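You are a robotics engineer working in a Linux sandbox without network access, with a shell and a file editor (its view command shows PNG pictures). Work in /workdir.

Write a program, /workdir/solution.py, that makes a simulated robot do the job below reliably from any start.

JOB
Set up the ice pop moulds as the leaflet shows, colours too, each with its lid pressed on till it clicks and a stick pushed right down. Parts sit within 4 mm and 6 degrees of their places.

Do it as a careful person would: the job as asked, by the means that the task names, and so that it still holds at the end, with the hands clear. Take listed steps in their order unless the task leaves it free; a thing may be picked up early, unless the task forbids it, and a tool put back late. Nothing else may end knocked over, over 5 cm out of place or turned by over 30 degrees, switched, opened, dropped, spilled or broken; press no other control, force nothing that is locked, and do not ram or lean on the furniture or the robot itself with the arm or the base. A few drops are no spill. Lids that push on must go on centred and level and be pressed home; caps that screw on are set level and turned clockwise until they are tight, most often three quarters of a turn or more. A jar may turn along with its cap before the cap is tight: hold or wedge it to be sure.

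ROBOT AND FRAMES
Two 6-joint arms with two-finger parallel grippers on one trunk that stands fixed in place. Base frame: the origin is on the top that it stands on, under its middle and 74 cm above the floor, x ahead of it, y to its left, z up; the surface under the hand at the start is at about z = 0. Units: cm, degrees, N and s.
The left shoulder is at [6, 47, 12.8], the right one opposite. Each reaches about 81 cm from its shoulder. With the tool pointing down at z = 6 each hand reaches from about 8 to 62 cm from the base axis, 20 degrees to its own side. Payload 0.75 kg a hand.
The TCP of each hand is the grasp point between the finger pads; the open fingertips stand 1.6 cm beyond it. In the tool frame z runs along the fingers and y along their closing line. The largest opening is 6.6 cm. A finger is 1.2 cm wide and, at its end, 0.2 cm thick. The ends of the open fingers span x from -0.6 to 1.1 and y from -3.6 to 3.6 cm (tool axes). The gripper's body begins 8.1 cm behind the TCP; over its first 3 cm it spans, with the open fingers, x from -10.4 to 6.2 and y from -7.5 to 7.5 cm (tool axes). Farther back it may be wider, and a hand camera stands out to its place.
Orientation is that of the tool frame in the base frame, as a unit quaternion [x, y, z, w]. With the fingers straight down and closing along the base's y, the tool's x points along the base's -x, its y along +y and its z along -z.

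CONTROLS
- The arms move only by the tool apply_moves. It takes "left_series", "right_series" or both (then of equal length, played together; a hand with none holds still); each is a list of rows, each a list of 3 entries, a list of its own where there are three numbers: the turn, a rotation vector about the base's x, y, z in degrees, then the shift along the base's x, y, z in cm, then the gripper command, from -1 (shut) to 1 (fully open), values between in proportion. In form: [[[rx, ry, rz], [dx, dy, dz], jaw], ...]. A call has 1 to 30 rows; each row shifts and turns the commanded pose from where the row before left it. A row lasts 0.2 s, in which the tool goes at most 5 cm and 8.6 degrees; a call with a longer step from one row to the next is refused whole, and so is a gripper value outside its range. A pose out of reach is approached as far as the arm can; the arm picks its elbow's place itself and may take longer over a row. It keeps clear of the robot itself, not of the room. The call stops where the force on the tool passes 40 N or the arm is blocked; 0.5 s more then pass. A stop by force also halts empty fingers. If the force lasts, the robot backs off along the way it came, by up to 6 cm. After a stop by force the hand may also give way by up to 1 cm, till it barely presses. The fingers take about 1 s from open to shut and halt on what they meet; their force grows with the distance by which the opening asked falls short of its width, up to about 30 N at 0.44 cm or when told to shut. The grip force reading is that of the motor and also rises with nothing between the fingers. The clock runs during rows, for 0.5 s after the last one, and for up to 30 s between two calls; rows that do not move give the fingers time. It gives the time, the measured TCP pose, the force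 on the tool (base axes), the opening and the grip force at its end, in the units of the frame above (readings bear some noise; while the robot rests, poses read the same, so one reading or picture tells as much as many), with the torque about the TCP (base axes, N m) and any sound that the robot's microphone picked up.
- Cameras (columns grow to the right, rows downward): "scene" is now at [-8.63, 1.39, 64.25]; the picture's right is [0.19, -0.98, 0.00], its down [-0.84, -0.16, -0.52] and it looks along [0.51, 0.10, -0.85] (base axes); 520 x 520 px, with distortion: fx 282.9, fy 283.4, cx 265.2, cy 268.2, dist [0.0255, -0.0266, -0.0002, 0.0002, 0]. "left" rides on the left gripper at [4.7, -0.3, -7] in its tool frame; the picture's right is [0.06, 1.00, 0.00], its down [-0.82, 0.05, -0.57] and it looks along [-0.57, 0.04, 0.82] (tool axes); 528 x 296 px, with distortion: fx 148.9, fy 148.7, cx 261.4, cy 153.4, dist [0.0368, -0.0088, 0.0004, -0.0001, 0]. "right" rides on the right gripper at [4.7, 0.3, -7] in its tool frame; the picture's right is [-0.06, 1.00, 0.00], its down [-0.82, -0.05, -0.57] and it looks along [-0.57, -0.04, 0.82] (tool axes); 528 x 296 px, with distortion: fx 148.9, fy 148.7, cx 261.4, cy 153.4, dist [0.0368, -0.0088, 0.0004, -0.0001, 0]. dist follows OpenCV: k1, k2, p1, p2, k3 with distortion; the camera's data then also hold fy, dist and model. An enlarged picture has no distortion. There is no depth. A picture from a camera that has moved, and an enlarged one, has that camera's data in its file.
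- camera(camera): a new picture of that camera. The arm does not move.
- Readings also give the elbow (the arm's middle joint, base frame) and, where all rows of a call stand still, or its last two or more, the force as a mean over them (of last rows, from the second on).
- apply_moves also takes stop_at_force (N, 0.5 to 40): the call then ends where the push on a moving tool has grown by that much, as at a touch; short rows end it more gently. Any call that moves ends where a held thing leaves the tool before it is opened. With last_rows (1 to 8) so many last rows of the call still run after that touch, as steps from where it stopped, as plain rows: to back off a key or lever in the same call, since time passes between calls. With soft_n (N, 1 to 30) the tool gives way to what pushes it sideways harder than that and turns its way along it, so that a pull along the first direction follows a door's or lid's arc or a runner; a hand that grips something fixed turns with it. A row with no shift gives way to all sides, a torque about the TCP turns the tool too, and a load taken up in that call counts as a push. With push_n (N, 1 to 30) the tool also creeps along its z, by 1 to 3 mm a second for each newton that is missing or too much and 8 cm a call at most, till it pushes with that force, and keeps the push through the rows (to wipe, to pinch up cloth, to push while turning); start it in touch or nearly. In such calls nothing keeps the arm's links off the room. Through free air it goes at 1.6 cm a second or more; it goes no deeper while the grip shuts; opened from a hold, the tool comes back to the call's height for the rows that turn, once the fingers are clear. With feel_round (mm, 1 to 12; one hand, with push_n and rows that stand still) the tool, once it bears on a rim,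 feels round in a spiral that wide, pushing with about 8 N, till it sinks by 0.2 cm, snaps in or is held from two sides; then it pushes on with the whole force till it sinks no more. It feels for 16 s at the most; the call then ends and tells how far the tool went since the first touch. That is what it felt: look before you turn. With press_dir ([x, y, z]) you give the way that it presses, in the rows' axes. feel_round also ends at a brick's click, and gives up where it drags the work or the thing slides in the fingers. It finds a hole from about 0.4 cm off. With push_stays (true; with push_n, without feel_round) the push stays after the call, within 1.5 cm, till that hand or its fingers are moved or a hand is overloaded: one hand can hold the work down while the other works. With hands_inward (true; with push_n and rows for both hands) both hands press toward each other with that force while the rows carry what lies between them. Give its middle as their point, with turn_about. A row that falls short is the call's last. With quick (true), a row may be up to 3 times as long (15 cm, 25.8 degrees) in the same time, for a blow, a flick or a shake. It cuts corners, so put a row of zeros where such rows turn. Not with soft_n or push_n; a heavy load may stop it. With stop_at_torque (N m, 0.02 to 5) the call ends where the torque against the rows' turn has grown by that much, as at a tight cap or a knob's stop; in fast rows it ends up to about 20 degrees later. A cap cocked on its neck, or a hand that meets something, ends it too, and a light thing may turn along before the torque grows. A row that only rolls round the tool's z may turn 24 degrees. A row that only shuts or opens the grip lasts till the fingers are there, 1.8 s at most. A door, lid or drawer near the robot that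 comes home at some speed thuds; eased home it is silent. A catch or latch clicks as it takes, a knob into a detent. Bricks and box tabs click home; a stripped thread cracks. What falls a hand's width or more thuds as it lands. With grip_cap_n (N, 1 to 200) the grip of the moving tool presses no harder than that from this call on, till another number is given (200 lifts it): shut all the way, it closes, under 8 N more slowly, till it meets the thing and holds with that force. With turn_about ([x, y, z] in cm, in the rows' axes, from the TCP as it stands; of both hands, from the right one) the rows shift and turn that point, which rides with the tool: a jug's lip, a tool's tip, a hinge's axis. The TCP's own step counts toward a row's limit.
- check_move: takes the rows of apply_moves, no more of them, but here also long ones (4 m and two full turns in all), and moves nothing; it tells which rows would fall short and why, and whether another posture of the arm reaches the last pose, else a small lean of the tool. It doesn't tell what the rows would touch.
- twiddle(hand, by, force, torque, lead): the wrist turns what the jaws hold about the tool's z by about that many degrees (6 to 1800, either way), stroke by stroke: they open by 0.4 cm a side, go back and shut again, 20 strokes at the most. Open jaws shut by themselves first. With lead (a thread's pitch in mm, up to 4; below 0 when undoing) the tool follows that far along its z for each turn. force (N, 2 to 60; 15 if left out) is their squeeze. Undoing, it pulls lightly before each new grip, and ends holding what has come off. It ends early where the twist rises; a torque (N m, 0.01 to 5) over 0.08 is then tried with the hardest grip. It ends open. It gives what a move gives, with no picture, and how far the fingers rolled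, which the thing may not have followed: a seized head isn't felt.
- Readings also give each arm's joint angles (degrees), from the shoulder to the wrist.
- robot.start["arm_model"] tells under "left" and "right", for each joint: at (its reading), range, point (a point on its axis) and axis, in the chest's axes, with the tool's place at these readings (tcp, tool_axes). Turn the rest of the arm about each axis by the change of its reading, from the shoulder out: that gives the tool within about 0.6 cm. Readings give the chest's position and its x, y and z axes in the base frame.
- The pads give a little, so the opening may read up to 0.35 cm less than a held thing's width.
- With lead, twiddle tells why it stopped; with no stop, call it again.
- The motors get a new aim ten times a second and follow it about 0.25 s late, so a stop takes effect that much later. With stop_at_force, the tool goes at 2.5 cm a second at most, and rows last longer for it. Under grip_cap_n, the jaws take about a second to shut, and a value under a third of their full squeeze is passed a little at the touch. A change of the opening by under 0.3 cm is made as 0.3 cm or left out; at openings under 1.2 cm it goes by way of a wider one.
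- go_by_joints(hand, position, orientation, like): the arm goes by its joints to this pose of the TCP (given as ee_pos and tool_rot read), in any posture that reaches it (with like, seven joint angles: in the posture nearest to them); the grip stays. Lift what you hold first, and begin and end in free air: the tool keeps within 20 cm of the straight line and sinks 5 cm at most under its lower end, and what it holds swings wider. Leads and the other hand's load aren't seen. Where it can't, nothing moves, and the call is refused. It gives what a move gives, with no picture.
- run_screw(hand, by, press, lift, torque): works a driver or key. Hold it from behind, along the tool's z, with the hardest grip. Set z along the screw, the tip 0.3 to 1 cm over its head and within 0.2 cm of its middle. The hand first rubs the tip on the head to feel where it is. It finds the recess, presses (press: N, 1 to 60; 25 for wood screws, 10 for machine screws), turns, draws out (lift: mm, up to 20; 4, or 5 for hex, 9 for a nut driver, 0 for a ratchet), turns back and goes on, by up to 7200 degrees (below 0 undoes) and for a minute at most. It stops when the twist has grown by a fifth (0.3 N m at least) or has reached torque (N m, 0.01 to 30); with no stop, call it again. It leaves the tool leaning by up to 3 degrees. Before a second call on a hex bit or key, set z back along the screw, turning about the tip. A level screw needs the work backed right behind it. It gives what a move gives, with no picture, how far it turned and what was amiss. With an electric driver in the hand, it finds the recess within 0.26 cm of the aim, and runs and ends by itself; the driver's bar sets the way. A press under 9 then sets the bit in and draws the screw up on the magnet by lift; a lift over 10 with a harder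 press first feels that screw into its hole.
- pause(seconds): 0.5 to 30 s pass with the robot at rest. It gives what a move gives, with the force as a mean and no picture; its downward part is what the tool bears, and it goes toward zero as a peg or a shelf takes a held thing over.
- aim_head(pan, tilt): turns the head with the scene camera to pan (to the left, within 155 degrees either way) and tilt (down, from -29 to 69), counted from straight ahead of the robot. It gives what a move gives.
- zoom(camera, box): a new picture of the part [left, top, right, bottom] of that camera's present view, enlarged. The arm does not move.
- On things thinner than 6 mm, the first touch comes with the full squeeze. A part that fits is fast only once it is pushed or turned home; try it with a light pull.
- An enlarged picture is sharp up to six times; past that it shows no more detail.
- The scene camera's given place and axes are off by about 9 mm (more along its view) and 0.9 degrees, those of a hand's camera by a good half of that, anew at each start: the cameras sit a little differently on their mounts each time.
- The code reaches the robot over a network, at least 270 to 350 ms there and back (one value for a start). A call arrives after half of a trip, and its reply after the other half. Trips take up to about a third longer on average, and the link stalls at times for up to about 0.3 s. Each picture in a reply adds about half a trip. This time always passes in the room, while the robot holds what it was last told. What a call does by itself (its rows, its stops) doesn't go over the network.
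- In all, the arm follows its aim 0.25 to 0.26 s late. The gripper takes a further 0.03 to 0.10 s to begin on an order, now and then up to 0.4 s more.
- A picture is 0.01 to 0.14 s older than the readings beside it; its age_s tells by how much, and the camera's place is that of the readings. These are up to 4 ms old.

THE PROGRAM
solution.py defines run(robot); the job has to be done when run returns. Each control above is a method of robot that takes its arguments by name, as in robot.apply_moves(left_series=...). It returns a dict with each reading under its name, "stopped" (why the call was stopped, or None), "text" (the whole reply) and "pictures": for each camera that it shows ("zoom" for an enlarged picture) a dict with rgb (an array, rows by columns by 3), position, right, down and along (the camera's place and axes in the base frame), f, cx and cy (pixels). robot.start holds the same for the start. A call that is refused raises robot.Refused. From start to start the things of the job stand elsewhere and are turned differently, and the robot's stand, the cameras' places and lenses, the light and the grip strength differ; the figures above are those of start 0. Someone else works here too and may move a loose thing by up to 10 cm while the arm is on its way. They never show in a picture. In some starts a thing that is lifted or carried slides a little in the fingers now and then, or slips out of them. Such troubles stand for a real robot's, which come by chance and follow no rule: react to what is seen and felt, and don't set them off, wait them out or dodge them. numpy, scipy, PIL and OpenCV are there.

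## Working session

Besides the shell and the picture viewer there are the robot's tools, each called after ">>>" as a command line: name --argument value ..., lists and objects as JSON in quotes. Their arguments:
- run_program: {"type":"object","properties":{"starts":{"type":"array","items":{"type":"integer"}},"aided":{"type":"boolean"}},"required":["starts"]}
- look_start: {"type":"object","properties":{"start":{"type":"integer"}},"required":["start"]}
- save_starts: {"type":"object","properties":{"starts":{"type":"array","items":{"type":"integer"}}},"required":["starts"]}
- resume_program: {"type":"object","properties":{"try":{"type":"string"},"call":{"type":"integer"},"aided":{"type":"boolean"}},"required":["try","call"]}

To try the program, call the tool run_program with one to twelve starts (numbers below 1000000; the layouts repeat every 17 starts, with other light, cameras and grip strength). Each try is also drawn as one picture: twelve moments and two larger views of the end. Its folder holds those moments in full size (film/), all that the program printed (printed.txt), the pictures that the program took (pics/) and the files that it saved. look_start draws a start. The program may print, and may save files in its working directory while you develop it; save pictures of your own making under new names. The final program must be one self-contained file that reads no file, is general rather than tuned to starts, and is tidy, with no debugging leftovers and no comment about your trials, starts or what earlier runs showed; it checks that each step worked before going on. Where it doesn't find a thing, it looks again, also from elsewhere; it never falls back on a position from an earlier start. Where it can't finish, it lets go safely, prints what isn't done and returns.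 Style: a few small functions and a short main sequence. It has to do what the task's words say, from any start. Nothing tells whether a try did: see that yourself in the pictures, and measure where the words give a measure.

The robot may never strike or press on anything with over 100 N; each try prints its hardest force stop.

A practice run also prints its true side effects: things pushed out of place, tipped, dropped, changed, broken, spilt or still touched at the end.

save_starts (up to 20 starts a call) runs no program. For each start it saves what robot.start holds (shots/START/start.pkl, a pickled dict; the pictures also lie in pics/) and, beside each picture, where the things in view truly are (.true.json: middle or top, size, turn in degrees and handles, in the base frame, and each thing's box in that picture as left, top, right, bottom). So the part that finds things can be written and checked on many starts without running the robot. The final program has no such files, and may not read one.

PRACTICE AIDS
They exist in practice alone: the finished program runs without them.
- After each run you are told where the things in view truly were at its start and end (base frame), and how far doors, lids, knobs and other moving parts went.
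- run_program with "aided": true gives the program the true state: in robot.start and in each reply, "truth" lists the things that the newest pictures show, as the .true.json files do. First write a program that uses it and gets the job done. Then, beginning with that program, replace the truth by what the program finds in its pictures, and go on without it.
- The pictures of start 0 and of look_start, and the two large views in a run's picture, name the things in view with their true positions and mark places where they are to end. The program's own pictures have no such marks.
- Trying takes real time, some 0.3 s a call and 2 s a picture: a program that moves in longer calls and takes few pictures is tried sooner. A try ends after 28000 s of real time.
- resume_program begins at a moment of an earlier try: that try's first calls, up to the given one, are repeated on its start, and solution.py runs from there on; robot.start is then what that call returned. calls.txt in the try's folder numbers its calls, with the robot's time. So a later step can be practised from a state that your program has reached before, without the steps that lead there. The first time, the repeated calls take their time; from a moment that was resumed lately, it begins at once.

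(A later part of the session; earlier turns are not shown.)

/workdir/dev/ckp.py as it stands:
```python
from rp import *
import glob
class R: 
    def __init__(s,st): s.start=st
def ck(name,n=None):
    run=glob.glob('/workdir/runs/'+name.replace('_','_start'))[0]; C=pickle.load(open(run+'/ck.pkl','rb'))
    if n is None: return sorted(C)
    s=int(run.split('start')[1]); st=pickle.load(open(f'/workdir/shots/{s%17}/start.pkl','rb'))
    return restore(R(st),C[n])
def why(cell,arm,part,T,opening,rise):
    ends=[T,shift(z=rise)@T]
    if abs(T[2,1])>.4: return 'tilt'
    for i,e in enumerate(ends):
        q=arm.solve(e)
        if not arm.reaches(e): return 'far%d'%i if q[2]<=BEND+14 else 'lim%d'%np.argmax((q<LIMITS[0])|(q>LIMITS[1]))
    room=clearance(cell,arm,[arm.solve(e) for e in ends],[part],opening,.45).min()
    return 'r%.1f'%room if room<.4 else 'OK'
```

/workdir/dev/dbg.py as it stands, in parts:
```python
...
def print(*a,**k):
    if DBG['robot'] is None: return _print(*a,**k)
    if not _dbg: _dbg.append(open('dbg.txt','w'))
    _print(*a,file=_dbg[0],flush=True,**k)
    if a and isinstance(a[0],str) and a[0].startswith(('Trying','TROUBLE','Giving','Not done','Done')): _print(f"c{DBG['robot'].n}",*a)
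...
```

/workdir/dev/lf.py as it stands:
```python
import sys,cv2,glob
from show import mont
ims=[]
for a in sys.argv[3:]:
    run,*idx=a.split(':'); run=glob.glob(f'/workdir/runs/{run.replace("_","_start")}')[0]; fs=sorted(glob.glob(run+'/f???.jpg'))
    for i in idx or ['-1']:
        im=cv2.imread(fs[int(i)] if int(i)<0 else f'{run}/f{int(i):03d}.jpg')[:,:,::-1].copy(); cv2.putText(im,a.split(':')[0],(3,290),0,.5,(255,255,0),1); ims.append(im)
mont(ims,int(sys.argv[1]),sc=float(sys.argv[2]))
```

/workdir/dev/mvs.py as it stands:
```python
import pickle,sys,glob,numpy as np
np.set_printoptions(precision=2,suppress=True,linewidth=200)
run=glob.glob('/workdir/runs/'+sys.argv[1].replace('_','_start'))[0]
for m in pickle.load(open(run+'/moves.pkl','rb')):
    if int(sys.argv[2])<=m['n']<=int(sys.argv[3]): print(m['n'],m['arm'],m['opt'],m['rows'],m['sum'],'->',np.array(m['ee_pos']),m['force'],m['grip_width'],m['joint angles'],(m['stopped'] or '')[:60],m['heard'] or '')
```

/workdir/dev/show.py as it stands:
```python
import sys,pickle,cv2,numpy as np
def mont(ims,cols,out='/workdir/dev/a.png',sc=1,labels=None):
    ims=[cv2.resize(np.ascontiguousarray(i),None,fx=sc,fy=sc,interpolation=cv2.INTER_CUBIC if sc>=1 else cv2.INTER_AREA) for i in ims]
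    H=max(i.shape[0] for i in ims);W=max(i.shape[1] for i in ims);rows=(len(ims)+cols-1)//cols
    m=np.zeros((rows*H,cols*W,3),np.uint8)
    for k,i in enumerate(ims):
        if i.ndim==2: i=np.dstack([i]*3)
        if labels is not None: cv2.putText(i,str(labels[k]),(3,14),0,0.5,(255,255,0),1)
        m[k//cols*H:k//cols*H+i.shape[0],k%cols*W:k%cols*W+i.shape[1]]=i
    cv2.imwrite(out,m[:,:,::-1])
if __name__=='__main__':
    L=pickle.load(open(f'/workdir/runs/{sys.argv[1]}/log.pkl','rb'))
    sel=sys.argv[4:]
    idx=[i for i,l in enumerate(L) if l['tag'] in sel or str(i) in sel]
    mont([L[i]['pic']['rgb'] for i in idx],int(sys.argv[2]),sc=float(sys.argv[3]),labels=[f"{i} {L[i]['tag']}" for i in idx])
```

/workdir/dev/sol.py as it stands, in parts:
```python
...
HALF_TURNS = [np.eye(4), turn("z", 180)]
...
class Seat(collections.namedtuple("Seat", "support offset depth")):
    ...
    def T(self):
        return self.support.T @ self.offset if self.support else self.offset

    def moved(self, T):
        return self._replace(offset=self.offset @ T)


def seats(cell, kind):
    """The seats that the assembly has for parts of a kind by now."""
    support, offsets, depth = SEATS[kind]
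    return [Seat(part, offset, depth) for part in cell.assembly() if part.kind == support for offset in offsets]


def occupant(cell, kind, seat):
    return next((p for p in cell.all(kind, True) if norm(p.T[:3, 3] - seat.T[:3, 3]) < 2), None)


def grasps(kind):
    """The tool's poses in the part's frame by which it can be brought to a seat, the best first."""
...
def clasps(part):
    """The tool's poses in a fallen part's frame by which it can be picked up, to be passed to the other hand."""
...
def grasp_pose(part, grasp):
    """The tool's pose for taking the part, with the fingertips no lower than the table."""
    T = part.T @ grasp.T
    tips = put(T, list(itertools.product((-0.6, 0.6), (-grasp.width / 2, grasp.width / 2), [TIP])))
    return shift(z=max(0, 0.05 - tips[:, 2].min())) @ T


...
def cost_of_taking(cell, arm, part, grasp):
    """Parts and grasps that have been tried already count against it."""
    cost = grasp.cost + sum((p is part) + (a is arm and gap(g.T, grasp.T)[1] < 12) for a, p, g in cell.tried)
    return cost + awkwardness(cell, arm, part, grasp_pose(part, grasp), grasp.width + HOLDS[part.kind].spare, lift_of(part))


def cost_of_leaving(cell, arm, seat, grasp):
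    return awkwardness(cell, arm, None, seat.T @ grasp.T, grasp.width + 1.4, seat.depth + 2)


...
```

```bash
cd /workdir/runs; tail -n +36 024_start242/dbg.txt | cut -c1-200 | head -24; echo ----; grep -n -v "fit#\|still there\|down \|over \|press " 024_start244/dbg.txt | sed -n '60,175p' | cut -c1-190
```

```text
   width 0.74 [ 4.4 -2.4  0. ] [ 0.05  0.06  0.19 -0.01  0.18  0.01]
   still there steel stand 0.7 34
   fit#5 c77 holderx1 ok 1.00 n 143 tries 1 [ 0.11  0.03  0.02  0.18 -0.18  0.37]
   still there steel stand 0.21 61
Trying again: the stand is not where it was.
   stock {'leaflet': 1, 'stand': 1, 'mould': 6, 'lid': 6, 'rack': 1, 'stick': 6, 'holder': 1} missing []
TROUBLE Traceback (most recent call last):
  File "solution.py", line 1645, in run
    assemble(cell, rows)
    ~~~~~~~~^^^^^^^^^^^^
  File "solution.py", line 1601, in assemble
    persist(mount, cell, "holder", "blue", *seats(cell, "holder"))
    ~~~~~~~^^^^^^^^^^^^^^^^^^^^^^^^^^^^^^^^^^^^^^^^^^^^^^^^^^^^^^^
  File "solution.py", line 1551, in persist
    recover(cell)
    ~~~~~~~^^^^^^
  File "solution.py", line 1755, in recover
    try: _recover(cell,*a)
         ~~~~~~~~^^^^^^^^^
  File "solution.py", line 1541, in recover
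    empty_hand(cell, arm)
    ~~~~~~~~~~^^^^^^^^^^^
  File "solution.py", line 1530, in empty_hand
    set_down(cell, arm, min(spots, key=lambda s: 4 * s[1] + awkwardness(cell, arm, None, s[0] @ inv(arm.grip), 0, 4))[0])
----
132:   inspect True [-0.03  0.04 -0.06 -0.25  0.09  0.14]
133:CARRY pink mould c 235 t 411.3
134:plan pink mould left 1.46 2.6 0.16 blue holder
137:   width 2.47 [1.3 1.  3.9] [-0.04 -0.05  0.17 -0.   -0.16  0.57]
145:   home [-0.05  0.19 -0.08  0.26 -0.11 -0.33]
148:   inspect True [-0.08  0.07 -0.05 -0.34 -0.04 -0.06]
149:CARRY green mould c 260 t 459.9
150:plan green mould left 0.09 2.6 0.04 blue holder
153:   width 2.44 [0.6 0.2 3.1] [-0.08  0.09  0.2   0.07 -0.35 -0.08]
154:   !! c 269 stopped in row 8 (left hand): the held thing left the tool; the commanded pose is now the measured one None
155:Trying again: the green mould has slipped out of the fingers.
156:   group blue holder [ 0.1  -0.08  0.   -0.    0.02  0.21]
157:   group wood row [ 0.01  0.02  0.    0.    0.   -0.29]
170:   made out green mould 494 0.93 [30.87 36.14  1.96] [ 0.27 -0.96  0.04] 0
171:   MADE 2 c 297 (array([30.87, 36.14,  1.96]), array([ 0.27, -0.96,  0.04]), 104, True, 0) cpu 9.0
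172:   TRUTH green ice pop mould [30.8, 36.1, 2.1] 106.0 88
173:   stock {'leaflet': 1, 'stand': 1, 'lid': 6, 'rack': 1, 'holder': 1, 'mould': 6, 'stick': 6} missing []
174:CARRY green mould c 297 t 522.0
175:plan green mould right 0 2.6 0.0 None
176:   clasp 2.26 0.14641771543974436 [ 66.97  -0.14  96.64  19.99  47.85 145.79] [ 66.97  -0.99  91.37  18.08  53.93 -25.93]
179:   width 2.21 [ 0.1 -1.8  4.6] [ 0.    0.05  0.15 -0.03 -0.15 -0.37]
183:   width 2.44 [-0.2 -2.   0.6] [-0.16  0.03  0.04 -0.25 -0.18 -0.05]
185:CARRY green mould c 326 t 593.7
186:plan green mould left 2.0 2.6 0.0 blue holder
189:   width 2.44 [ 0.5 -2.9  0.4] [0.05 0.01 0.12 0.21 0.16 0.  ]
197:   home [-0.05  0.01 -0.06 -0.15  0.   -0.12]
200:   inspect True [ 0.08 -0.05 -0.09  0.05  0.1  -0.19]
201:CARRY white lid c 351 t 642.3
202:plan white lid left 0.0 1.3 0.0 green mould
205:   width 1.27 [0.8 1.8 3.6] [-0.09  0.04  0.17  0.36 -0.26  0.08]
212:   !! c 369  snap
216:   inspect True [-0.04  0.21  0.03 -0.08 -0.09  0.19]
217:CARRY white lid c 373 t 685.2
218:plan white lid left 0.04 1.3 0.04 pink mould
221:   width 2.99 [ 3.  -5.9 -0.4] [ 0.11 -0.05  0.55  0.19  0.27 -0.16]
222:Trying again: the fingers did not get hold of the white lid.
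223:   group blue holder [ 0.05 -0.13  0.02 -0.02  0.08  0.09]
224:   group wood row [ 0.01  0.02 -0.   -0.    0.   -0.28]
235:   made out white lid 147 0.75 [30.45 -4.49  1.17] [ 0.   -0.01  1.  ] 0
236:   MADE 3 c 406 (array([30.45, -4.48,  1.05]), array([0., 0., 1.]), 77, False, 0) cpu 7.4
237:   TRUTH mould lid [20.8, -9.5, 1.1] -116.0 0
238:   stock {'leaflet': 1, 'stand': 1, 'lid': 6, 'rack': 1, 'holder': 1, 'mould': 6, 'stick': 6} missing []
239:CARRY white lid c 406 t 738.8
240:plan white lid left 0.12 1.3 0.0 pink mould
243:   width 1.27 [-1.2  3.   2.3] [-0.05 -0.1   0.    0.04 -0.02  0.09]
250:   !! c 425  snap
254:   inspect True [-0.04  0.22  0.09 -0.07 -0.27  0.1 ]
255:CARRY white lid c 429 t 795.6
256:plan white lid left 0.16 1.3 0.16 pink mould
259:   width 1.27 [ 0.3 -2.2  3.9] [ 0.11  0.02  0.16 -0.16 -0.14  0.05]
267:   !! c 447  snap
271:   inspect True [ 0.06  0.11 -0.06 -0.07 -0.47  0.09]
272:CARRY white lid c 451 t 836.4
273:plan white lid right 2.0 1.3 0.0 None
276:   width 1.27 [ 0.4 -0.1  4.1] [0.02 0.02 0.05 0.07 0.15 0.29]
278:CARRY white lid c 469 t 879.6
279:plan white lid left 1.0 1.3 0.0 yellow mould
282:   width 1.27 [ 1.4 -3.7  0.9] [-0.05  0.03  0.17 -0.13 -0.06 -0.07]
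290:   !! c 489  snap
294:   inspect True [-0.01 -0.17  0.11  0.07  0.23 -0.1 ]
295:CARRY white lid c 493 t 925.3
296:plan white lid right 1.6 1.3 1.44 yellow mould
299:   width 1.27 [-0.3  0.7  4.3] [-0.    0.08  0.03 -0.13 -0.17  0.12]
308:   !! c 513  snap
312:   inspect True [-0.15  0.16  0.01 -0.44 -0.16 -0.32]
313:CARRY white lid c 517 t 975.2
314:plan white lid right 0.92 1.3 0.64 green mould
317:   width 1.27 [3.6 5.3 0.3] [ 0.17  0.12  0.05 -0.59  0.29  0.14]
323:   !! c 535 stopped in row 3 (right hand): the force on the tool changed by as much as was asked; the commanded pose now l None
327:   !! c 539  snap
331:   inspect True [ 0.19 -0.14  0.14  0.32  0.33  0.61]
332:CARRY wood stick c 544 t 1029.2
333:plan wood stick right 4.81 0.2 1.44 white lid
336:   width 0.08 [ 0.1 -0.1  3.7] [-0.04 -0.01  0.1  -0.13  0.08  0.08]
340:   side 0.76 121
345:   side 0.73 106
353:   home [ 0.12 -0.03  0.07  0.49 -0.52 -0.1 ]
356:   inspect True [0.01 0.02 0.05 0.32 0.19 0.23]
357:CARRY wood stick c 573 t 1084.2
358:plan wood stick left 1.0 0.2 0.0 white lid
361:   width 0.08 [-1.1  0.6  1.3] [ 0.08  0.08  0.15 -0.63  0.25  0.02]
362:Trying again: no clear way for the arm.
363:   stock {'leaflet': 1, 'stand': 1, 'rack': 1, 'holder': 1, 'mould': 6, 'lid': 6, 'stick': 6} missing []
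364:Trying again: no clear way for the arm.
366:   group blue holder [-0.06 -0.06  0.   -0.04 -0.1  -0.09]
367:   group wood row [-0.02  0.3  -0.   -0.    0.   -2.58]
374:   made out wood stick 475 0.95 [7.64 0.11 3.22] [ 0.84 -0.01 -0.54] 0
375:   MADE 4 c 617 (array([7.64, 0.11, 3.22]), array([-0.84,  0.01,  0.54]), 1, True, 0) cpu 8.8
376:   TRUTH ice pop stick [7.9, -0.1, 3.3] 180.0 57
377:   stock {'leaflet': 1, 'stand': 1, 'rack': 1, 'holder': 1, 'mould': 6, 'lid': 6, 'stick': 6} missing []
378:CARRY wood stick c 617 t 1161.1
379:plan wood stick right 0 0.2 2.56 white lid
380:   clasp 0.2 0.679855172019742 [ 36.49  23.03  72.44  56.5   54.55 102.36] [ 36.25  22.35  64.92  51.91  59.99 -63.89]
383:   width 0.08 [ 0.3 -0.5  2.9] [-0.02 -0.04  0.77 -0.14  0.04  0.13]
387:   width 0.08 [ 0.7  2.5 -0.7] [ 0.23 -0.    0.2  -0.12  0.23  0.04]
391:   side 0.85 46
396:   side 0.9 38
399:   !! c 654 stopped in row 2 (right hand): the force on the tool changed by as much as was asked; the commanded pose now l None
400:   !! c 655 stopped in row 8 (right hand): the force on the tool changed by as much as was asked; the commanded pose now l None
406:   home [ 0.21  0.12  0.01  0.78 -1.09 -0.42]
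409:   inspect True [ 0.01  0.06 -0.05 -0.16  0.06  0.94]
410:CARRY wood stick c 666 t 1271.8
411:plan wood stick left 2.0 0.2 0.0 white lid
414:   width 0.08 [-1.   0.7  2.6] [-0.04 -0.08  0.06 -0.08  0.18  0.17]
415:Trying again: no clear way for the arm.
416:   stock {'leaflet': 1, 'stand': 1, 'rack': 1, 'holder': 1, 'mould': 6, 'lid': 6, 'stick': 6} missing []
417:Trying again: no clear way for the arm.
419:   group blue holder [-0.1   0.01  0.01  0.01 -0.09 -0.25]
420:   group wood row [-0.03  0.27 -0.   -0.    0.   -1.49]
427:   made out wood stick 414 0.9 [8.46 5.2  0.16] [ 0.32 -0.95 -0.01] 0
428:   MADE 5 c 708 (array([8.46, 5.2 , 0.16]), array([-0.32,  0.95,  0.01]), 18, True, 0) cpu 8.7
429:   TRUTH ice pop stick [8.4, 5.2, 0.1] 19.0 90
430:   stock {'leaflet': 1, 'stand': 1, 'rack': 1, 'holder': 1, 'mould': 6, 'lid': 6, 'stick': 6} missing []
431:CARRY wood stick c 708 t 1349.3
432:plan wood stick left 6.56 0.2 5.76 white lid
435:   !! c 717 stopped in row 4 (left hand): the force on the tool changed by as much as was asked; the commanded pose now li None
```

```bash
cd /workdir/runs; grep -n -v "fit#\|still there\|down \|over \|press \|side \|group\|stock\|made out" 024_start244/dbg.txt | awk -F: '$1>435' | cut -c1-150 | head -40; echo; echo 247;  grep -n -v "fit#.* ok\|still there\|down \|over \|press \|side \|group\|stock\|made out" 024_start247/dbg.txt | awk '/CARRY wood/{f=1} f' | cut -c1-150 | head -120
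```

```text
436:   width 0.08 [-4.9  2.5  0.3] [-0.02 -0.21  0.02  0.48  0.01 -0.16]
453:   home [-0.28  0.   -0.13  0.06  0.77  0.13]
456:   inspect True [-0.05  0.02  0.01 -0.31 -0.3   0.91]
457:CARRY wood stick c 740 t 1418.4
458:plan wood stick right 4.89 0.2 1.44 white lid
461:   width 0.08 [ 2.1  1.5 -0.6] [ 0.02 -0.    0.12 -0.18 -0.1  -0.18]
478:   home [ 0.2   0.02  0.01  0.23 -0.89 -0.19]
481:   inspect True [ 0.02  0.04 -0.02 -0.46 -0.02  0.98]
482:CARRY wood stick c 774 t 1488.9
483:plan wood stick left 1.0 0.2 0.0 white lid
486:   width 0.08 [0.1 0.5 2. ] [-0.06  0.02  0.19 -0.12 -0.08  0.16]
487:Trying again: no clear way for the arm.
489:Trying again: no clear way for the arm.
501:   MADE 6 c 817 (array([18.11,  6.32,  0.17]), array([0.01, 1.  , 0.  ]), 180, True, 0) cpu 10.2
502:   TRUTH ice pop stick [18.1, 6.2, 0.1] 180.0 90
504:CARRY wood stick c 817 t 1573.5
505:plan wood stick right 5.88 0.2 1.44 white lid
508:   width 0.08 [0.5 0.  4.1] [ 0.03 -0.07  0.03  0.13  0.07  0.21]
520:   !! c 840 stopped in row 3 (right hand): the force on the tool changed by as much as was asked; the commanded pose now l None
521:   !! c 841 stopped in row 3 (right hand): the force on the tool changed by as much as was asked; the commanded pose now l None
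534:   !! c 853 stopped in row 3 (right hand): the force on the tool changed by as much as was asked; the commanded pose now l None
535:   !! c 854 stopped in row 5 (right hand): the force on the tool changed by as much as was asked; the commanded pose now l None
553:   home [ 0.19 -0.03  0.08  0.47 -1.27 -0.16]
556:   inspect True [ 0.04  0.04  0.18 -0.19  0.19  0.71]
557:CARRY wood stick c 876 t 1678.8
558:plan wood stick left 1.0 0.2 0.0 white lid
561:   width 0.08 [-0.9  0.7  3. ] [-0.11  0.02  0.12  0.09  0.17  0.12]
562:Trying again: no clear way for the arm.
564:Trying again: no clear way for the arm.
577:   MADE 7 c 925 (array([18.09,  0.44,  0.44]), array([-1.  ,  0.04,  0.  ]), 87, True, 0) cpu 10.4
578:   TRUTH ice pop stick [18.1, 0.4, 0.5] -2.0 90
580:CARRY wood stick c 931 t 1770.9
581:plan wood stick right 0 0.2 2.56 white lid
582:   clasp 0.2 0.6178983460776136 [  34.21   22.02   83.17   81.81   51.43 -100.85] [ 32.79  18.88  80.54  76.75  54.16 -87.74]
585:   !! c 941 stopped in row 3 (left hand): the force on the tool changed by as much as was asked; the commanded pose now li None
586:   width 0.08 [-1.2  3.7  2.5] [-0.23 -0.19  0.1   0.15 -0.31 -0.07]
590:   width 0.08 [-2.6 -1.3 -0.5] [-0.24  0.02  0.06 -0.2  -0.19 -0.5 ]
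607:   home [ 0.13  0.14  0.09  0.51 -0.72 -0.06]
610:   inspect True [0.03 0.05 0.05 0.65 0.45 1.04]
611:CARRY wood stick c 981 t 1886.7

247
303:CARRY wood stick c 458 t 873.5
304:plan wood stick right 4.47 0.2 0.64 white lid
307:   !! c 465 stopped in row 3 (right hand): the force on the tool changed by as much as was asked; the commanded pose now l None
308:   !! c 466 stopped in row 3 (right hand): the force on the tool changed by as much as was asked; the commanded pose now l None
309:   width 1.8 [ 1.3  1.5 -1.9] [-0.38 -0.16 -1.16 -0.54  0.27  1.43]
310:Trying again: the fingers did not get hold of the wood stick.
320:   MADE 1 c 487 None cpu 8.6
321:   TRUTH ice pop stick [56.1, -9.2, 6.3] -82.0 1
323:   MADE 2 c 494 None cpu 8.4
324:   TRUTH ice pop stick [56.9, -16.0, 6.3] -82.0 1
326:   MADE 3 c 500 None cpu 8.8
327:   TRUTH ice pop stick [55.4, -5.9, 6.3] -82.0 1
329:   MADE 4 c 507 None cpu 8.5
330:   TRUTH ice pop stick [55.4, -5.9, 6.3] -82.0 1
332:   MADE 5 c 516 None cpu 8.5
333:   TRUTH ice pop stick [56.9, -16.0, 6.3] -82.0 1
335:   MADE 6 c 523 None cpu 8.8
336:   TRUTH ice pop stick [58.1, -22.7, 6.3] -82.0 1
338:   MADE 7 c 530 None cpu 8.5
339:   TRUTH ice pop stick [58.1, -22.7, 6.3] -82.0 1
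341:   MADE 8 c 537 None cpu 9.3
342:   TRUTH ice pop stick [56.9, -16.0, 6.3] -82.0 1
344:   MADE 9 c 548 None cpu 8.9
345:   TRUTH ice pop stick [58.1, -22.7, 6.3] -82.0 1
347:   MADE 10 c 555 None cpu 9.1
348:   TRUTH ice pop stick [58.1, -22.7, 6.3] -82.0 1
350:   MADE 11 c 561 None cpu 8.9
351:   TRUTH ice pop stick [58.1, -22.7, 6.3] -82.0 1
353:   MADE 12 c 568 None cpu 10.4
354:   TRUTH ice pop stick [58.1, -22.7, 6.3] -82.0 1
356:   MADE 13 c 581 None cpu 9.2
357:   TRUTH ice pop stick [58.1, -22.7, 6.3] -82.0 1
359:   MADE 14 c 587 None cpu 9.8
360:   TRUTH ice pop stick [55.4, -5.9, 6.3] -82.0 1
362:   MADE 15 c 593 None cpu 8.5
363:   TRUTH ice pop stick [56.9, -16.0, 6.3] -82.0 1
365:   MADE 16 c 601 None cpu 8.9
366:   TRUTH ice pop stick [55.4, -5.9, 6.3] -82.0 1
368:   MADE 17 c 608 None cpu 8.1
369:   TRUTH ice pop stick [55.4, -5.9, 6.3] -82.0 1
371:   MADE 18 c 618 None cpu 8.4
372:   TRUTH ice pop stick [55.4, -5.9, 6.3] -82.0 1
374:   MADE 19 c 625 (array([ 51.72, -69.25,  10.15]), array([-1.  ,  0.01,  0.01]), -89, True, 0) cpu 9.1
375:   TRUTH ice pop stick [58.1, -22.7, 6.3] -82.0 1
377:CARRY wood stick c 625 t 1470.8
378:plan wood stick left 0 0.2 0.0 white lid
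379:   clasp 0.2 0.9176830116967395 [ 53.18  12.08  78.33  24.08  60.27 137.04] [ 52.16   9.48  75.43  23.64  64.76 -44.03]
380:   fit#127 c627 stickx1 FAILED 0.35 n 81 tries 11 [ 0.  0.  0. -0.  0. -0.]
381:   width 1.83 [-3.8  2.9 -2. ] [-0.95  6.76 -4.39  0.53 -0.38  0.35]
382:Trying again: the fingers did not get hold of the wood stick.
392:   MADE 20 c 647 None cpu 9.1
393:   TRUTH ice pop stick [56.1, -9.2, 6.3] -82.0 1
395:   MADE 21 c 654 None cpu 9.3
396:   TRUTH ice pop stick [56.9, -16.0, 6.3] -82.0 1
398:   MADE 22 c 661 None cpu 9.6
399:   TRUTH ice pop stick [55.4, -5.9, 6.3] -82.0 1
401:   MADE 23 c 667 None cpu 9.8
402:   TRUTH ice pop stick [55.4, -5.9, 6.3] -82.0 1
404:   MADE 24 c 678 None cpu 9.0
405:   TRUTH ice pop stick [56.9, -16.0, 6.3] -82.0 1
407:   MADE 25 c 685 None cpu 8.7
408:   TRUTH ice pop stick [56.9, -16.0, 6.3] -82.0 1
410:   MADE 26 c 692 None cpu 8.4
411:   TRUTH ice pop stick [56.9, -16.0, 6.3] -82.0 1
413:   MADE 27 c 698 None cpu 9.1
414:   TRUTH ice pop stick [55.4, -5.9, 6.3] -82.0 1
416:   MADE 28 c 709 None cpu 8.7
417:   TRUTH ice pop stick [58.1, -22.7, 6.3] -82.0 1
419:   MADE 29 c 716 None cpu 8.9
420:   TRUTH ice pop stick [58.1, -22.7, 6.3] -82.0 1
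422:   MADE 30 c 722 None cpu 7.7
423:   TRUTH ice pop stick [58.1, -22.7, 6.3] -82.0 1
425:   MADE 31 c 729 None cpu 9.8
426:   TRUTH ice pop stick [56.9, -16.0, 6.3] -82.0 1
428:   MADE 32 c 741 None cpu 8.7
429:   TRUTH ice pop stick [56.9, -16.0, 6.3] -82.0 1
431:   MADE 33 c 747 None cpu 9.2
432:   TRUTH ice pop stick [58.1, -22.7, 6.3] -82.0 1
434:   MADE 34 c 755 None cpu 8.9
435:   TRUTH ice pop stick [55.4, -5.9, 6.3] -82.0 1
437:   MADE 35 c 761 None cpu 9.3
438:   TRUTH ice pop stick [55.4, -5.9, 6.3] -82.0 1
440:   MADE 36 c 769 None cpu 10.0
441:   TRUTH ice pop stick [56.1, -9.2, 6.3] -82.0 1
443:   MADE 37 c 780 None cpu 8.7
444:   TRUTH ice pop stick [55.4, -5.9, 6.3] -82.0 1
446:   MADE 38 c 787 None cpu 9.3
447:   TRUTH ice pop stick [56.9, -16.0, 6.3] -82.0 1
449:   MADE 39 c 794 (array([55.6 , -6.05,  6.24]), array([-0.01, -0.  ,  1.  ]), 95, True, 0) cpu 9.6
450:   TRUTH ice pop stick [55.4, -5.9, 6.3] -82.0 1
452:CARRY wood stick c 794 t 2104.9
453:plan wood stick right 5.82 1.0 2.44 white lid
455:   fit#129 c799 stickx1 FAILED 0.47 n 92 tries 11 [ 0.  0.  0. -0. -0.  0.]
456:   width 2.6 [6.1 7.3 1.6] [-1.02  0.12 -1.77  0.31  0.74 -0.71]
457:Trying again: the fingers did not get hold of the wood stick.
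467:   MADE 40 c 821 None cpu 8.2
468:   TRUTH ice pop stick [55.4, -5.9, 6.3] -82.0 1
470:   MADE 41 c 827 None cpu 9.4
471:   TRUTH ice pop stick [55.4, -5.9, 6.3] -82.0 1
473:   MADE 42 c 834 None cpu 9.5
474:   TRUTH ice pop stick [56.9, -16.0, 6.3] -82.0 1
476:   MADE 43 c 840 None cpu 9.7
477:   TRUTH ice pop stick [55.4, -5.9, 6.3] -82.0 1
479:   MADE 44 c 849 None cpu 8.3
480:   TRUTH ice pop stick [56.9, -16.0, 6.3] -82.0 1
482:   MADE 45 c 855 None cpu 8.9
483:   TRUTH ice pop stick [55.4, -5.9, 6.3] -82.0 1
485:   MADE 46 c 862 None cpu 8.6
486:   TRUTH ice pop stick [57.6, -19.3, 6.3] -82.0 1
488:   MADE 47 c 869 None cpu 8.4
489:   TRUTH ice pop stick [56.9, -16.0, 6.3] -82.0 1
491:   MADE 48 c 879 None cpu 8.0
492:   TRUTH ice pop stick [58.1, -22.7, 6.3] -82.0 1
494:   MADE 49 c 886 None cpu 9.3
495:   TRUTH ice pop stick [58.1, -22.7, 6.3] -82.0 1
497:   MADE 50 c 893 None cpu 9.2
498:   TRUTH ice pop stick [57.6, -19.3, 6.3] -82.0 1
500:   MADE 51 c 899 None cpu 8.2
501:   TRUTH ice pop stick [58.1, -22.7, 6.3] -82.0 1
503:   MADE 52 c 912 None cpu 8.0
```

```bash
cd /workdir/runs; sed -n '305,319p' 024_start247/dbg.txt | cut -c1-150; grep "made out" 024_start247/dbg.txt | head -20 | cut -c1-100; cd ../dev; python3 mvs.py 024_247 462 467; python3 - <<'E'
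import cv2,numpy as np
r='/workdir/runs/024_start247/'
s=cv2.imread(r+'stock1.jpg')[150:900]
ims=[cv2.imread(r+f'm{i:02d}.jpg') for i in (1,2,3,19)]
ims=[np.pad(i,((0,0),(0,1584-i.shape[1]),(0,0))) for i in ims]
m=cv2.resize(np.vstack(ims),None,fx=750/1184,fy=750/1184,interpolation=cv2.INTER_AREA)
cv2.imwrite('a.png',np.hstack([s,m[:750]]))
E
```

```text
   fit#125 c460 stickx1 ok 0.97 n 126 tries 1 [-0.25  0.15 -0.01  0.72  0.55 -1.14]
   fit#126 c462 stickx1 ok 0.90 n 147 tries 1 [-0.02  0.01 -0.01  0.02  0.15 -0.27]
   !! c 465 stopped in row 3 (right hand): the force on the tool changed by as much as was asked; the commanded pose now l None
   !! c 466 stopped in row 3 (right hand): the force on the tool changed by as much as was asked; the commanded pose now l None
   width 1.8 [ 1.3  1.5 -1.9] [-0.38 -0.16 -1.16 -0.54  0.27  1.43]
Trying again: the fingers did not get hold of the wood stick.
   group blue holder [-0.01 -0.05 -0.02 -0.07 -0.08  0.21]
   group wood row [-3.37  0.02 -0.    0.    0.   -0.25]
   still there wood stick 0.02 143
   still there wood stick 0.95 139
   still there wood stick 0.95 136
   still there wood stick 0.92 132
   still there wood stick 0.95 131
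   still there wood stick 0.96 129
   made out wood stick 0 0.12 [ 13.27 -16.51   1.74] [0.34 0.42 0.84] 0
   made out wood stick 0 0.12 [ 13.27 -16.51   1.74] [0.34 0.42 0.84] 0
   made out wood stick 0 0.05 [ -4.45 -21.76   1.73] [-0.46  0.22 -0.86] 0
   made out wood stick 0 0.01 [ -3.75 -13.96   1.45] [ 0.89  0.26 -0.38] 0
   made out wood stick 0 0.01 [ -0.39 -17.69   1.55] [0.95 0.04 0.31] 0
   made out wood stick 0 0.04 [  2.44 -24.45   1.47] [ 0.   -0.18  0.98] 0
   made out wood stick 0 0.0 [ 22.52 -28.15   1.64] [ 0.15 -0.59  0.79] 0
   made out wood stick 0 0.0 [ 19.98 -32.17   1.46] [ 0.39 -0.65  0.65] 0
   made out wood stick 0 0.0 [  1.56 -19.78   1.14] [ 0.97  0.09 -0.21] 0
   made out wood stick 0 0.02 [ 22.56 -52.42   1.64] [0.04 0.94 0.34] 0
   made out wood stick 0 0.01 [ 24.5  -33.4    1.35] [-0.18  0.42 -0.89] 0
   made out wood stick 0 0.02 [ 18.98 -53.34   1.54] [-0.03  0.56 -0.83] 0
   made out wood stick 5 0.2 [ 23.78 -78.83   6.04] [-0.96 -0.01  0.29] 0
   made out wood stick 0 0.02 [ 40.08 -26.16   1.59] [-0.   -0.58  0.81] 0
   made out wood stick 20 0.32 [51.83 -9.71 12.26] [-0.01  0.01  1.  ] 0
   made out wood stick 0 0.02 [ 32.23 -16.78   1.72] [-0.13 -0.08  0.99] 0
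   made out wood stick 0 0.16 [13.45 17.94  1.64] [-0.29  0.49 -0.82] 0
   made out wood stick 0 0.09 [30.35 -6.36  1.27] [-0.2  -0.03  0.98] 0
   made out wood stick 0 0.02 [44.36 -3.49  1.54] [ 0.19 -0.56  0.8 ] 0
   made out wood stick 44 0.53 [ 51.72 -69.25  10.15] [-1.    0.01  0.01] 0
   made out wood stick 0 0.06 [ 13.18 -16.37   1.63] [-0.03  0.35 -0.94] 0
463 right {} 4 [3.39 0.18 0.34] -> [ 58.04 -22.92  14.6 ] [-7.3, -2.6, -2.0] 1.8 [18.2, 47.2, 0.0, 34.1, 19.6, 94.7, -75.6]  
464 right {} 1 [-0.03  0.62 -0.04] -> [ 58.23 -22.77  14.67] [-6.2, -2.5, -1.5] 1.8 [18.3, 48.0, 0.0, 32.4, 19.5, 95.2, -74.7]  
465 right {'stop_at_force': 6} 6 [-0.15  0.06 -2.13] -> [ 58.33 -22.72  13.88] [-5.3, -1.9, -0.7] 1.8 [18.3, 48.1, 0.0, 33.6, 19.3, 94.0, -74.8] stopped in row 3 (right hand): the force on the tool changed 
466 right {'stop_at_force': 6} 4 [-0.14  0.09 -1.82] -> [ 58.32 -22.72  12.58] [1.3, 1.5, -1.9] 1.8 [18.3, 48.2, 0.0, 36.0, 19.3, 92.2, -74.9] stopped in row 3 (right hand): the force on the tool changed 
```

View /workdir/dev/a.png

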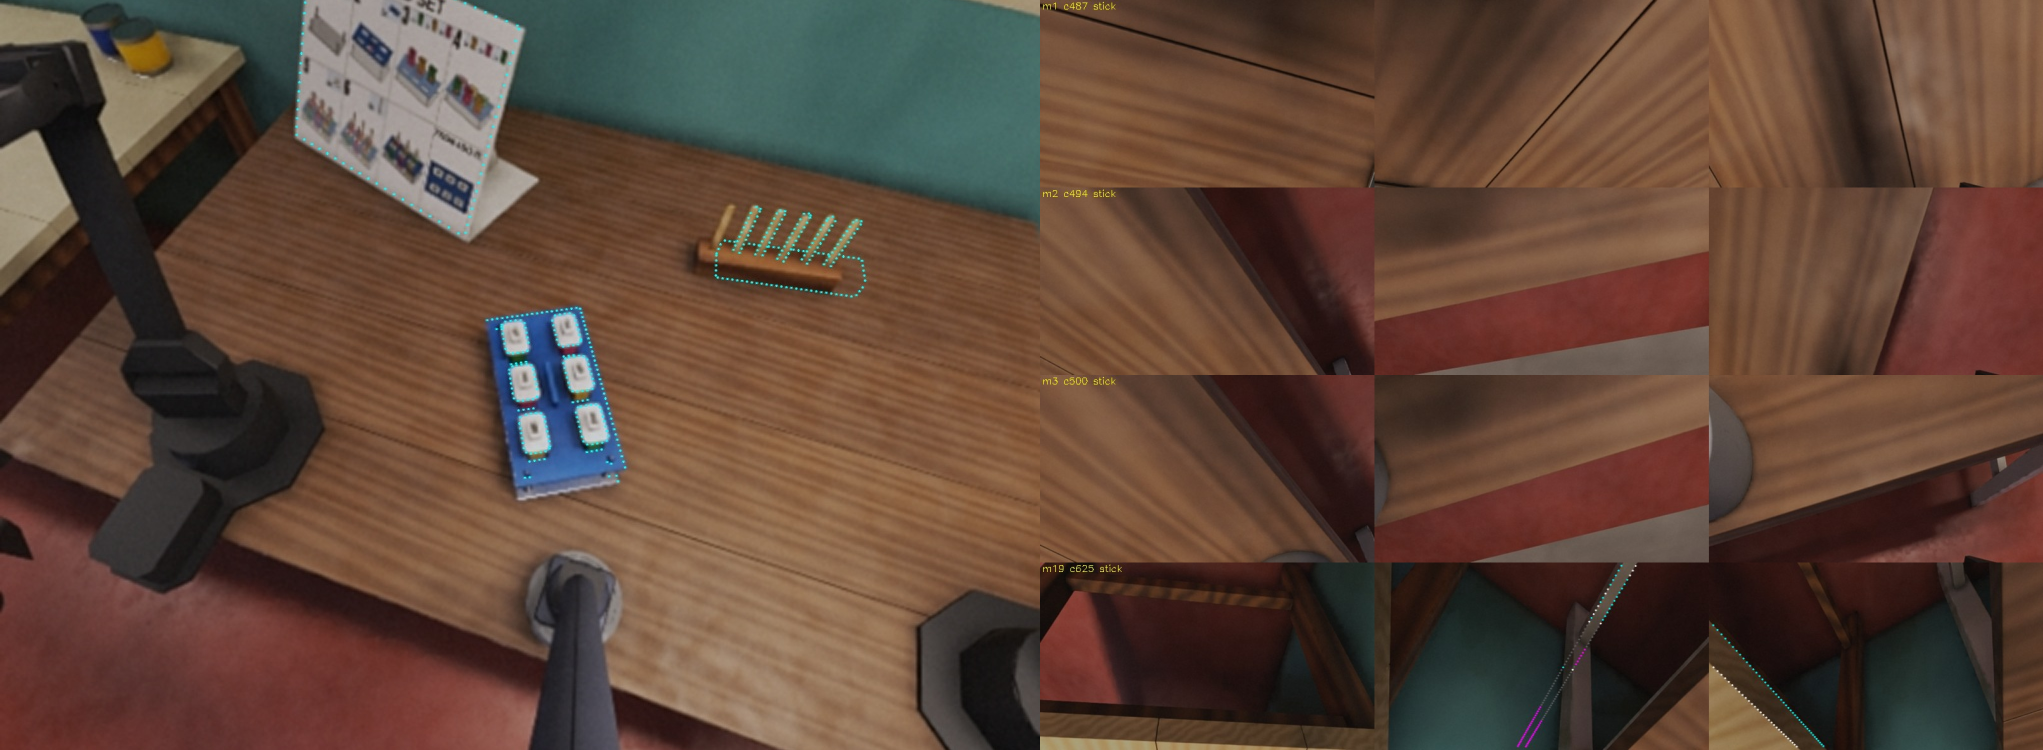

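```bash
cd /workdir/runs; grep -n -v "fit#.* ok\|still there\|down \|over \|press \|side \|stock\|made out\|None cpu" 024_start247/dbg.txt | awk -F: '$1>503' | grep -v "TRUTH.*6.3" | cut -c1-150 | head -70; echo 303; grep -n "MADE\|TRUTH" 024_start303/dbg.txt | cut -c1-150 | head -8;  echo 300; grep -B6 -A12 "Trying" 024_start300/dbg.txt | grep -v "still there" | cut -c1-150; echo 301; grep -B4 -A14 "Trying" 024_start301/dbg.txt | grep -v "still there" | cut -c1-150; echo 304; grep -B4 -A14 "Trying" 024_start304/dbg.txt | grep -v "still there" | cut -c1-150
```

```text
524:   MADE 59 c 961 (array([55.55, -6.06,  6.31]), array([-0.01, -0.  ,  1.  ]), 91, True, 0) cpu 8.1
527:CARRY wood stick c 961 t 2705.7
528:plan wood stick right 6.71 1.0 5.84 white lid
531:   width 0.87 [-0.8 -1.2  2.2] [ 0.23  0.08 -0.06  0.19  0.08 -0.17]
532:   fit#132 c974 standx14 FAILED 0.00 n 0 tries 11 [-0.  0.  0. -0. -0.  0.]
533:Trying again: the holder is not where it was.
535:   group blue holder [-0.01 -0.06 -0.01  0.06  0.09  0.15]
536:   group wood row [-0.02  0.23 -0.01 -0.   -0.    0.55]
544:   MADE 60 c 1002 (array([23.87, -1.46,  0.05]), array([1.  , 0.05, 0.  ]), 93, True, 0) cpu 8.0
545:   TRUTH ice pop stick [23.6, -1.6, 0.1] 93.0 90
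547:CARRY wood stick c 1002 t 2795.4
548:plan wood stick right 4.96 0.2 4.0 white lid
551:   width 0.09 [ 2.1 -1.   1.4] [ 0.13 -0.02  0.05 -0.14 -0.04  0.34]
552:   fit#136 c1017 standx14 FAILED 0.00 n 2 tries 11 [ 0. -0.  0.  0.  0. -0.]
553:Trying again: the holder is not where it was.
555:   group blue holder [-0.   -0.06 -0.01  0.06  0.09  0.18]
556:   group wood row [-0.02  0.27 -0.   -0.   -0.    0.31]
565:   MADE 61 c 1050 (array([8.36, 3.81, 1.47]), array([-0.71,  0.7 ,  0.  ]), -135, True, 0) cpu 10.9
566:   TRUTH ice pop stick [7.4, 4.0, 0.5] 136.0 90
568:CARRY wood stick c 1050 t 2899.3
569:plan wood stick right 5.12 1.0 1.36 white lid
572:   width 0.9 [0.6 0.6 5.3] [-0.11  0.07 -0.05 -0.31 -0.4   0.22]
584:   !! c 1072 stopped in row 3 (right hand): the force on the tool changed by as much as was asked; the commanded pose now l None
590:   home [ 0.14 -0.29  0.01 -0.63 -0.11  0.02]
593:   inspect True [-0.08  0.02  0.05  0.19 -0.1   0.05]
594:CARRY wood stick c 1083 t 2977.0
595:plan wood stick left 1.0 0.2 0.0 white lid
598:   width 0.09 [ 1.  -0.8  4.4] [-0.01  0.01  0.01 -0.22  0.04  0.19]
599:Trying again: no clear way for the arm.
601:   group blue holder [ 0.13 -0.11  0.01  0.    0.01  0.33]
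602:   group wood row [-0.03  0.38 -0.01 -0.    0.   -0.44]
613:   TRUTH ice pop stick [17.8, -6.0, 0.5] 0.0 90
616:   TRUTH ice pop stick [17.8, -6.0, 0.5] 0.0 90
618:   MADE 64 c 1140 (array([18.04, -5.82,  0.38]), array([-1.  ,  0.01,  0.  ]), 93, True, 0) cpu 11.1
619:   TRUTH ice pop stick [17.8, -6.0, 0.5] 0.0 90
621:CARRY wood stick c 1140 t 3117.8
622:plan wood stick left 0 0.2 0.0 white lid
623:   clasp 0.2 0.4063380763000609 [ 51.39   9.41  85.06  32.98  52.59 -50.92] [ 49.38   4.8   86.61  33.04  55.19 126.5 ]
626:   !! c 1148 stopped in row 5 (right hand): the force on the tool changed by as much as was asked; the commanded pose now l None
627:   width 0.09 [0.4 0.4 2.9] [ 0.08 -0.18  0.35  0.86  0.22  0.28]
631:   width 0.09 [-2.2  3.1  0.2] [-0.03  0.06  0.05 -0.26 -0.08 -0.18]
648:   home [-0.02  0.23  0.    0.34 -0.03  0.22]
651:   inspect True [ 0.06 -0.01 -0.11  0.22  0.13 -0.49]
652:CARRY wood stick c 1188 t 3222.1
653:plan wood stick right 2.85 0.2 2.56 white lid
656:   width 0.09 [-4.4 -1.5  0. ] [-0.11 -0.07 -0.13  0.15  0.16 -0.24]
657:   !! c 1205 stopped in row 4 (right hand): the held thing left the tool; the commanded pose is now the measured one None
658:Trying again: the wood stick has slipped out of the fingers.
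659:   group blue holder [ 0.07 -0.21 -0.01  0.04  0.07  0.44]
660:   group wood row [-0.01  0.47 -0.   -0.    0.   -0.83]
671:   TRUTH ice pop stick [20.9, -21.7, 0.1] -12.0 90
674:   TRUTH ice pop stick [20.9, -21.7, 0.1] -12.0 90
677:   TRUTH ice pop stick [7.4, 4.0, 0.5] 136.0 90
679:   MADE 68 c 1247 (array([ 21.04, -21.57,   0.22]), array([0.21, 0.98, 0.  ]), -12, True, 0) cpu 11.7
680:   TRUTH ice pop stick [20.9, -21.7, 0.1] -12.0 90
682:CARRY wood stick c 1247 t 3378.0
683:plan wood stick right 4.14 0.2 2.56 white lid
686:   !! c 1253 stopped in row 4 (right hand): the force on the tool changed by as much as was asked; the commanded pose now l None
687:   !! c 1254 stopped in row 3 (right hand): the force on the tool changed by as much as was asked; the commanded pose now l None
688:   width 1.86 [5.3 2.7 0.2] [-0.6  -0.02 -0.7  -0.31  0.18  0.68]
689:Trying again: the fingers did not get hold of the wood stick.
690:   group blue holder [ 0.07 -0.21 -0.01  0.04  0.07  0.43]
691:   group wood row [-0.    0.22 -0.   -0.    0.    1.02]
702:CARRY wood stick c 1271 t 3415.2
703:plan wood stick right 4.84 0.2 4.84 white lid
706:   width 0.09 [-1.1 -0.8  1. ] [ 0.29  0.01  0.22 -0.18 -0.32  0.27]
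707:   fit#174 c1285 standx15 FAILED 0.00 n 0 tries 11 [ 0.  0.  0. -0.  0.  0.]
708:Trying again: the holder is not where it was.
710:   group blue holder [ 0.07 -0.21 -0.01 -0.04 -0.06  0.47]
711:   group wood row [ 0.01  0.45 -0.   -0.    0.    1.3 ]
303
286:   MADE 1 c 446 (array([ 11.89, -14.63,   0.06]), array([-0.94,  0.34,  0.01]), -110, True, 0) cpu 9.8
287:   TRUTH ice pop stick [12.5, -15.0, 0.1] -110.0 90
300
plan blue holder right 4.84 0.8 2.56 steel stand
   fit#3 c67 holderx1 ok 0.99 n 260 tries 1 [-0.04  0.02  0.09  0.03  0.14 -0.17]
   fit#4 c69 holderx1 ok 0.98 n 287 tries 1 [-0.02 -0.01 -0.01 -0.02  0.04  0.03]
   !! c 70 stopped in row 5 (right hand): the force on the tool changed by as much as was asked; the commanded pose now l None
   !! c 71 stopped in row 1 (right hand): the force on the tool changed by as much as was asked; the commanded pose now l None
   width 3.49 [ 4.5  4.2 -0.7] [-0.23  0.03 -0.15  0.15  0.14 -0.6 ]
Trying again: the fingers did not get hold of the blue holder.
   group steel stand [ 0.05 -0.01  0.01 -0.   -0.    0.07]
   group wood row [ 0.04  0.04 -0.    0.    0.    0.04]
301
CARRY white lid c 311 t 589.4
plan white lid right 0.0 1.3 0.0 pink mould
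   fit#74 c314 lidx1 FAILED 0.19 n 22 tries 11 [ 0.  0.  0.  0.  0. -0.]
   width 3.0 [ 2.   2.4 -0.2] [-0.18 -0.02 -4.9  -0.62  0.65  0.04]
Trying again: the fingers did not get hold of the white lid.
   group blue holder [ 0.02 -0.08  0.03  0.04 -0.01  0.16]
   group wood row [ 0.01  0.02 -0.    0.    0.    0.04]
   made out white lid 172 0.73 [ 25.33 -31.82   1.17] [ 0.   -0.02  1.  ] 0
   MADE 1 c 336 (array([ 25.33, -31.8 ,   1.05]), array([0., 0., 1.]), -108, False, 0) cpu 7.9
   TRUTH mould lid [24.9, -32.6, 1.1] -110.0 0
   stock {'stand': 1, 'lid': 6, 'leaflet': 1, 'rack': 1, 'holder': 1, 'mould': 6, 'stick': 6} missing []
304
plan white lid right 2.0 1.95 2.0 pink mould
   fit#83 c336 lidx1 ok 0.99 n 170 tries 1 [-0.   -0.09 -0.09  0.22  0.05 -0.08]
   fit#84 c338 lidx1 ok 0.91 n 257 tries 1 [-0.01  0.02 -0.06  0.04  0.09 -0.  ]
   width 2.15 [-0.1 -0.1  0.1] [ 0.05  0.04  0.02 -0.26 -0.04  0.32]
Trying again: the fingers did not get hold of the white lid.
   group blue holder [ 0.23  0.05 -0.    0.01 -0.03  0.04]
   group wood row [ 0.01 -0.02 -0.    0.    0.    0.04]
   made out white lid 138 0.74 [ 42.89 -27.17   0.82] [0.   0.01 1.  ] 0
   MADE 1 c 364 (array([ 42.88, -27.17,   1.05]), array([0., 0., 1.]), 6, False, 0) cpu 7.5
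   TRUTH mould lid [39.9, -18.6, 1.1] -75.0 0
   stock {'leaflet': 1, 'stand': 1, 'lid': 6, 'rack': 1, 'holder': 1, 'mould': 6, 'stick': 6} missing []
--
plan white lid right 2.0 1.95 2.0 pink mould
   fit#85 c366 lidx1 ok 0.97 n 141 tries 1 [-0.01  0.1   0.01  0.05 -0.14  0.04]
   fit#86 c368 lidx1 ok 0.88 n 237 tries 1 [ 0.03  0.   -0.04 -0.03  0.2   0.01]
   width 2.15 [ 1.4 -0.7  5.3] [ 0.06  0.01  0.02  0.01 -0.15  0.13]
Trying again: the fingers did not get hold of the white lid.
   group blue holder [ 0.23  0.05 -0.    0.01 -0.03  0.04]
   group wood row [ 0.02 -0.   -0.    0.    0.    0.09]
   made out white lid 127 0.72 [ 39.41 -17.28   0.93] [0.01 0.   1.  ] 0
   MADE 2 c 393 (array([ 39.4 , -17.28,   1.05]), array([0., 0., 1.]), 106, False, 0) cpu 7.7
   TRUTH mould lid [39.9, -18.6, 1.1] -75.0 0
   stock {'leaflet': 1, 'stand': 1, 'lid': 6, 'rack': 1, 'holder': 1, 'mould': 6, 'stick': 6} missing []
```

```bash
cd /workdir/dev; cat > t3.py <<'E'
from ckp import *
print(ck('024_303'))
n=[k for k in ck('024_303') if k>=446][0]; cell=ck('024_303',n); part=[p for p in cell.parts if p.astray][0]
print(part.T, part.depth)
for arm in cell.arms:
    print(arm.name,collections.Counter(why(cell,arm,part,grasp_pose(part,c),c.width+1.6,4) for c in clasps(part)))
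picks = sorted([(cost_of_taking(cell, arm, part, clasp), arm.name, clasp.width) for arm in cell.arms for clasp in clasps(part)])[:12]; print(picks)
for s in seats(cell,'stick'):
    print(s.T[:3,3],bool(occupant(cell,'stick',s)),[min((round(cost_of_leaving(cell,a,s.moved(f),g)+g.cost,1),round(g.cost,1)) for g in grasps('stick') for f in HALF_TURNS) for a in cell.arms])
E
python3 t3.py; python3 mvs.py 024_244 374 382; python3 lf.py 4 0.7 024_247:132 024_247:136 024_247:174 024_247:134 024_247:135 024_244:126 2>&1 | tail -3; grep "standx" ../runs/024_start244/dbg.txt | tail -32 | awk '{printf "%s %s %s | ",$1,$5,$7}'
```

```text
[64, 90, 118, 141, 164, 189, 215, 239, 268, 291, 312, 335, 358, 381, 416, 446, 478, 533, 563]
[[ -0.33   0.08  -0.94  17.24]
 [ -0.92   0.2    0.34 -16.59]
 [  0.22   0.98   0.01   0.01]
 [  0.     0.     0.     1.  ]] 0
left Counter({'tilt': 90, 'far0': 81, 'r0.3': 8, 'far1': 1})
right Counter({'tilt': 90, 'lim1': 30, 'r0.3': 28, 'r-13.1': 3, 'r-10.2': 3, 'r-6.8': 3, 'r-3.2': 3, 'r-0.9': 3, 'r-3.5': 3, 'r-5.9': 3, 'r-9.9': 3, 'r-15.4': 2, 'r-15.0': 2, 'lim4': 2, 'r0.1': 2})
[(np.float64(inf), 'left', 0.2), (np.float64(inf), 'left', 0.2), (np.float64(inf), 'left', 0.2), (np.float64(inf), 'left', 0.2), (np.float64(inf), 'left', 0.2), (np.float64(inf), 'left', 0.2), (np.float64(inf), 'left', 0.2), (np.float64(inf), 'left', 0.2), (np.float64(inf), 'left', 0.2), (np.float64(inf), 'left', 0.2), (np.float64(inf), 'left', 0.2), (np.float64(inf), 'left', 0.2)]
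[23.49 10.34  1.22] True [(np.float64(0.0), 0.0), (np.float64(2.4), 2.4)]
[27.5   5.05  1.18] False [(np.float64(0.0), 0.0), (np.float64(1.4), 0.6)]
[18.12  6.34  1.11] False [(np.float64(0.0), 0.0), (np.float64(0.5), 0.4)]
[31.61 -0.28  1.13] False [(np.float64(0.4), 0.4), (np.float64(0.6), 0.2)]
[22.14  0.86  1.05] False [(np.float64(0.0), 0.0), (np.float64(0.0), 0.0)]
[26.16 -4.52  1.  ] False [(np.float64(0.6), 0.6), (np.float64(0.0), 0.0)]
374 left {} 22 [ -1.69 -31.49  -5.7 ] -> [30.31 -5.02  8.58] [-3.3, 5.4, -0.5] 2.99 [63.0, 45.8, 0.0, 46.3, 5.6, 82.9, -43.6]  
376 left {} 2 [ 0.1  -0.   -2.52] -> [30.51 -5.3   6.59] [-0.5, -0.6, 1.4] 2.99 [63.0, 46.0, 0.0, 49.8, 5.5, 78.1, -44.2]  
378 left {'stop_at_force': 6} 5 [-0.11  0.13 -2.46] -> [30.46 -5.19  4.07] [-0.3, -1.4, 1.0] 2.99 [63.1, 46.9, 0.0, 52.8, 5.5, 74.5, -44.6]  
379 left {} 1 [ 0.33  0.24 -0.64] -> [30.27 -5.1   3.26] [0.0, 0.3, 0.2] 2.99 [63.1, 47.6, 0.0, 53.1, 5.8, 74.2, -44.7]  
380 left {} 1 [ 0.26 -0.06  0.93] -> [30.39 -5.07  3.19] [0.1, -2.8, -0.4] 2.99 [63.1, 47.6, 0.0, 53.2, 5.5, 74.0, -44.4]  
381 left {} 1 [-0.01 -0.05  0.24] -> [30.39 -5.04  2.87] [3.0, -5.9, -0.4] 2.99 [63.0, 47.6, 0.0, 53.9, 5.6, 73.2, -44.5]  
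fit#117 0.96 497 | fit#121 0.86 489 | fit#131 0.93 401 | fit#135 0.96 415 | fit#139 0.82 357 | fit#146 0.87 230 | fit#150 0.87 242 | fit#154 0.64 409 | fit#158 0.88 424 | fit#162 0.86 442 | fit#166 0.64 364 | fit#173 0.88 441 | fit#177 0.86 442 | fit#181 0.88 447 | fit#185 0.88 446 | fit#189 0.88 441 | fit#193 0.90 442 | fit#197 0.69 389 | fit#207 0.78 333 | fit#211 0.84 385 | fit#215 0.78 382 | fit#222 0.69 328 | fit#226 0.74 369 | fit#230 0.66 274 | fit#240 0.86 415 | fit#244 0.86 416 | fit#248 0.76 407 | fit#252 0.88 459 | fit#256 0.93 467 | fit#260 0.91 486 | fit#264 0.93 459 | fit#268 0.73 405 | 
```

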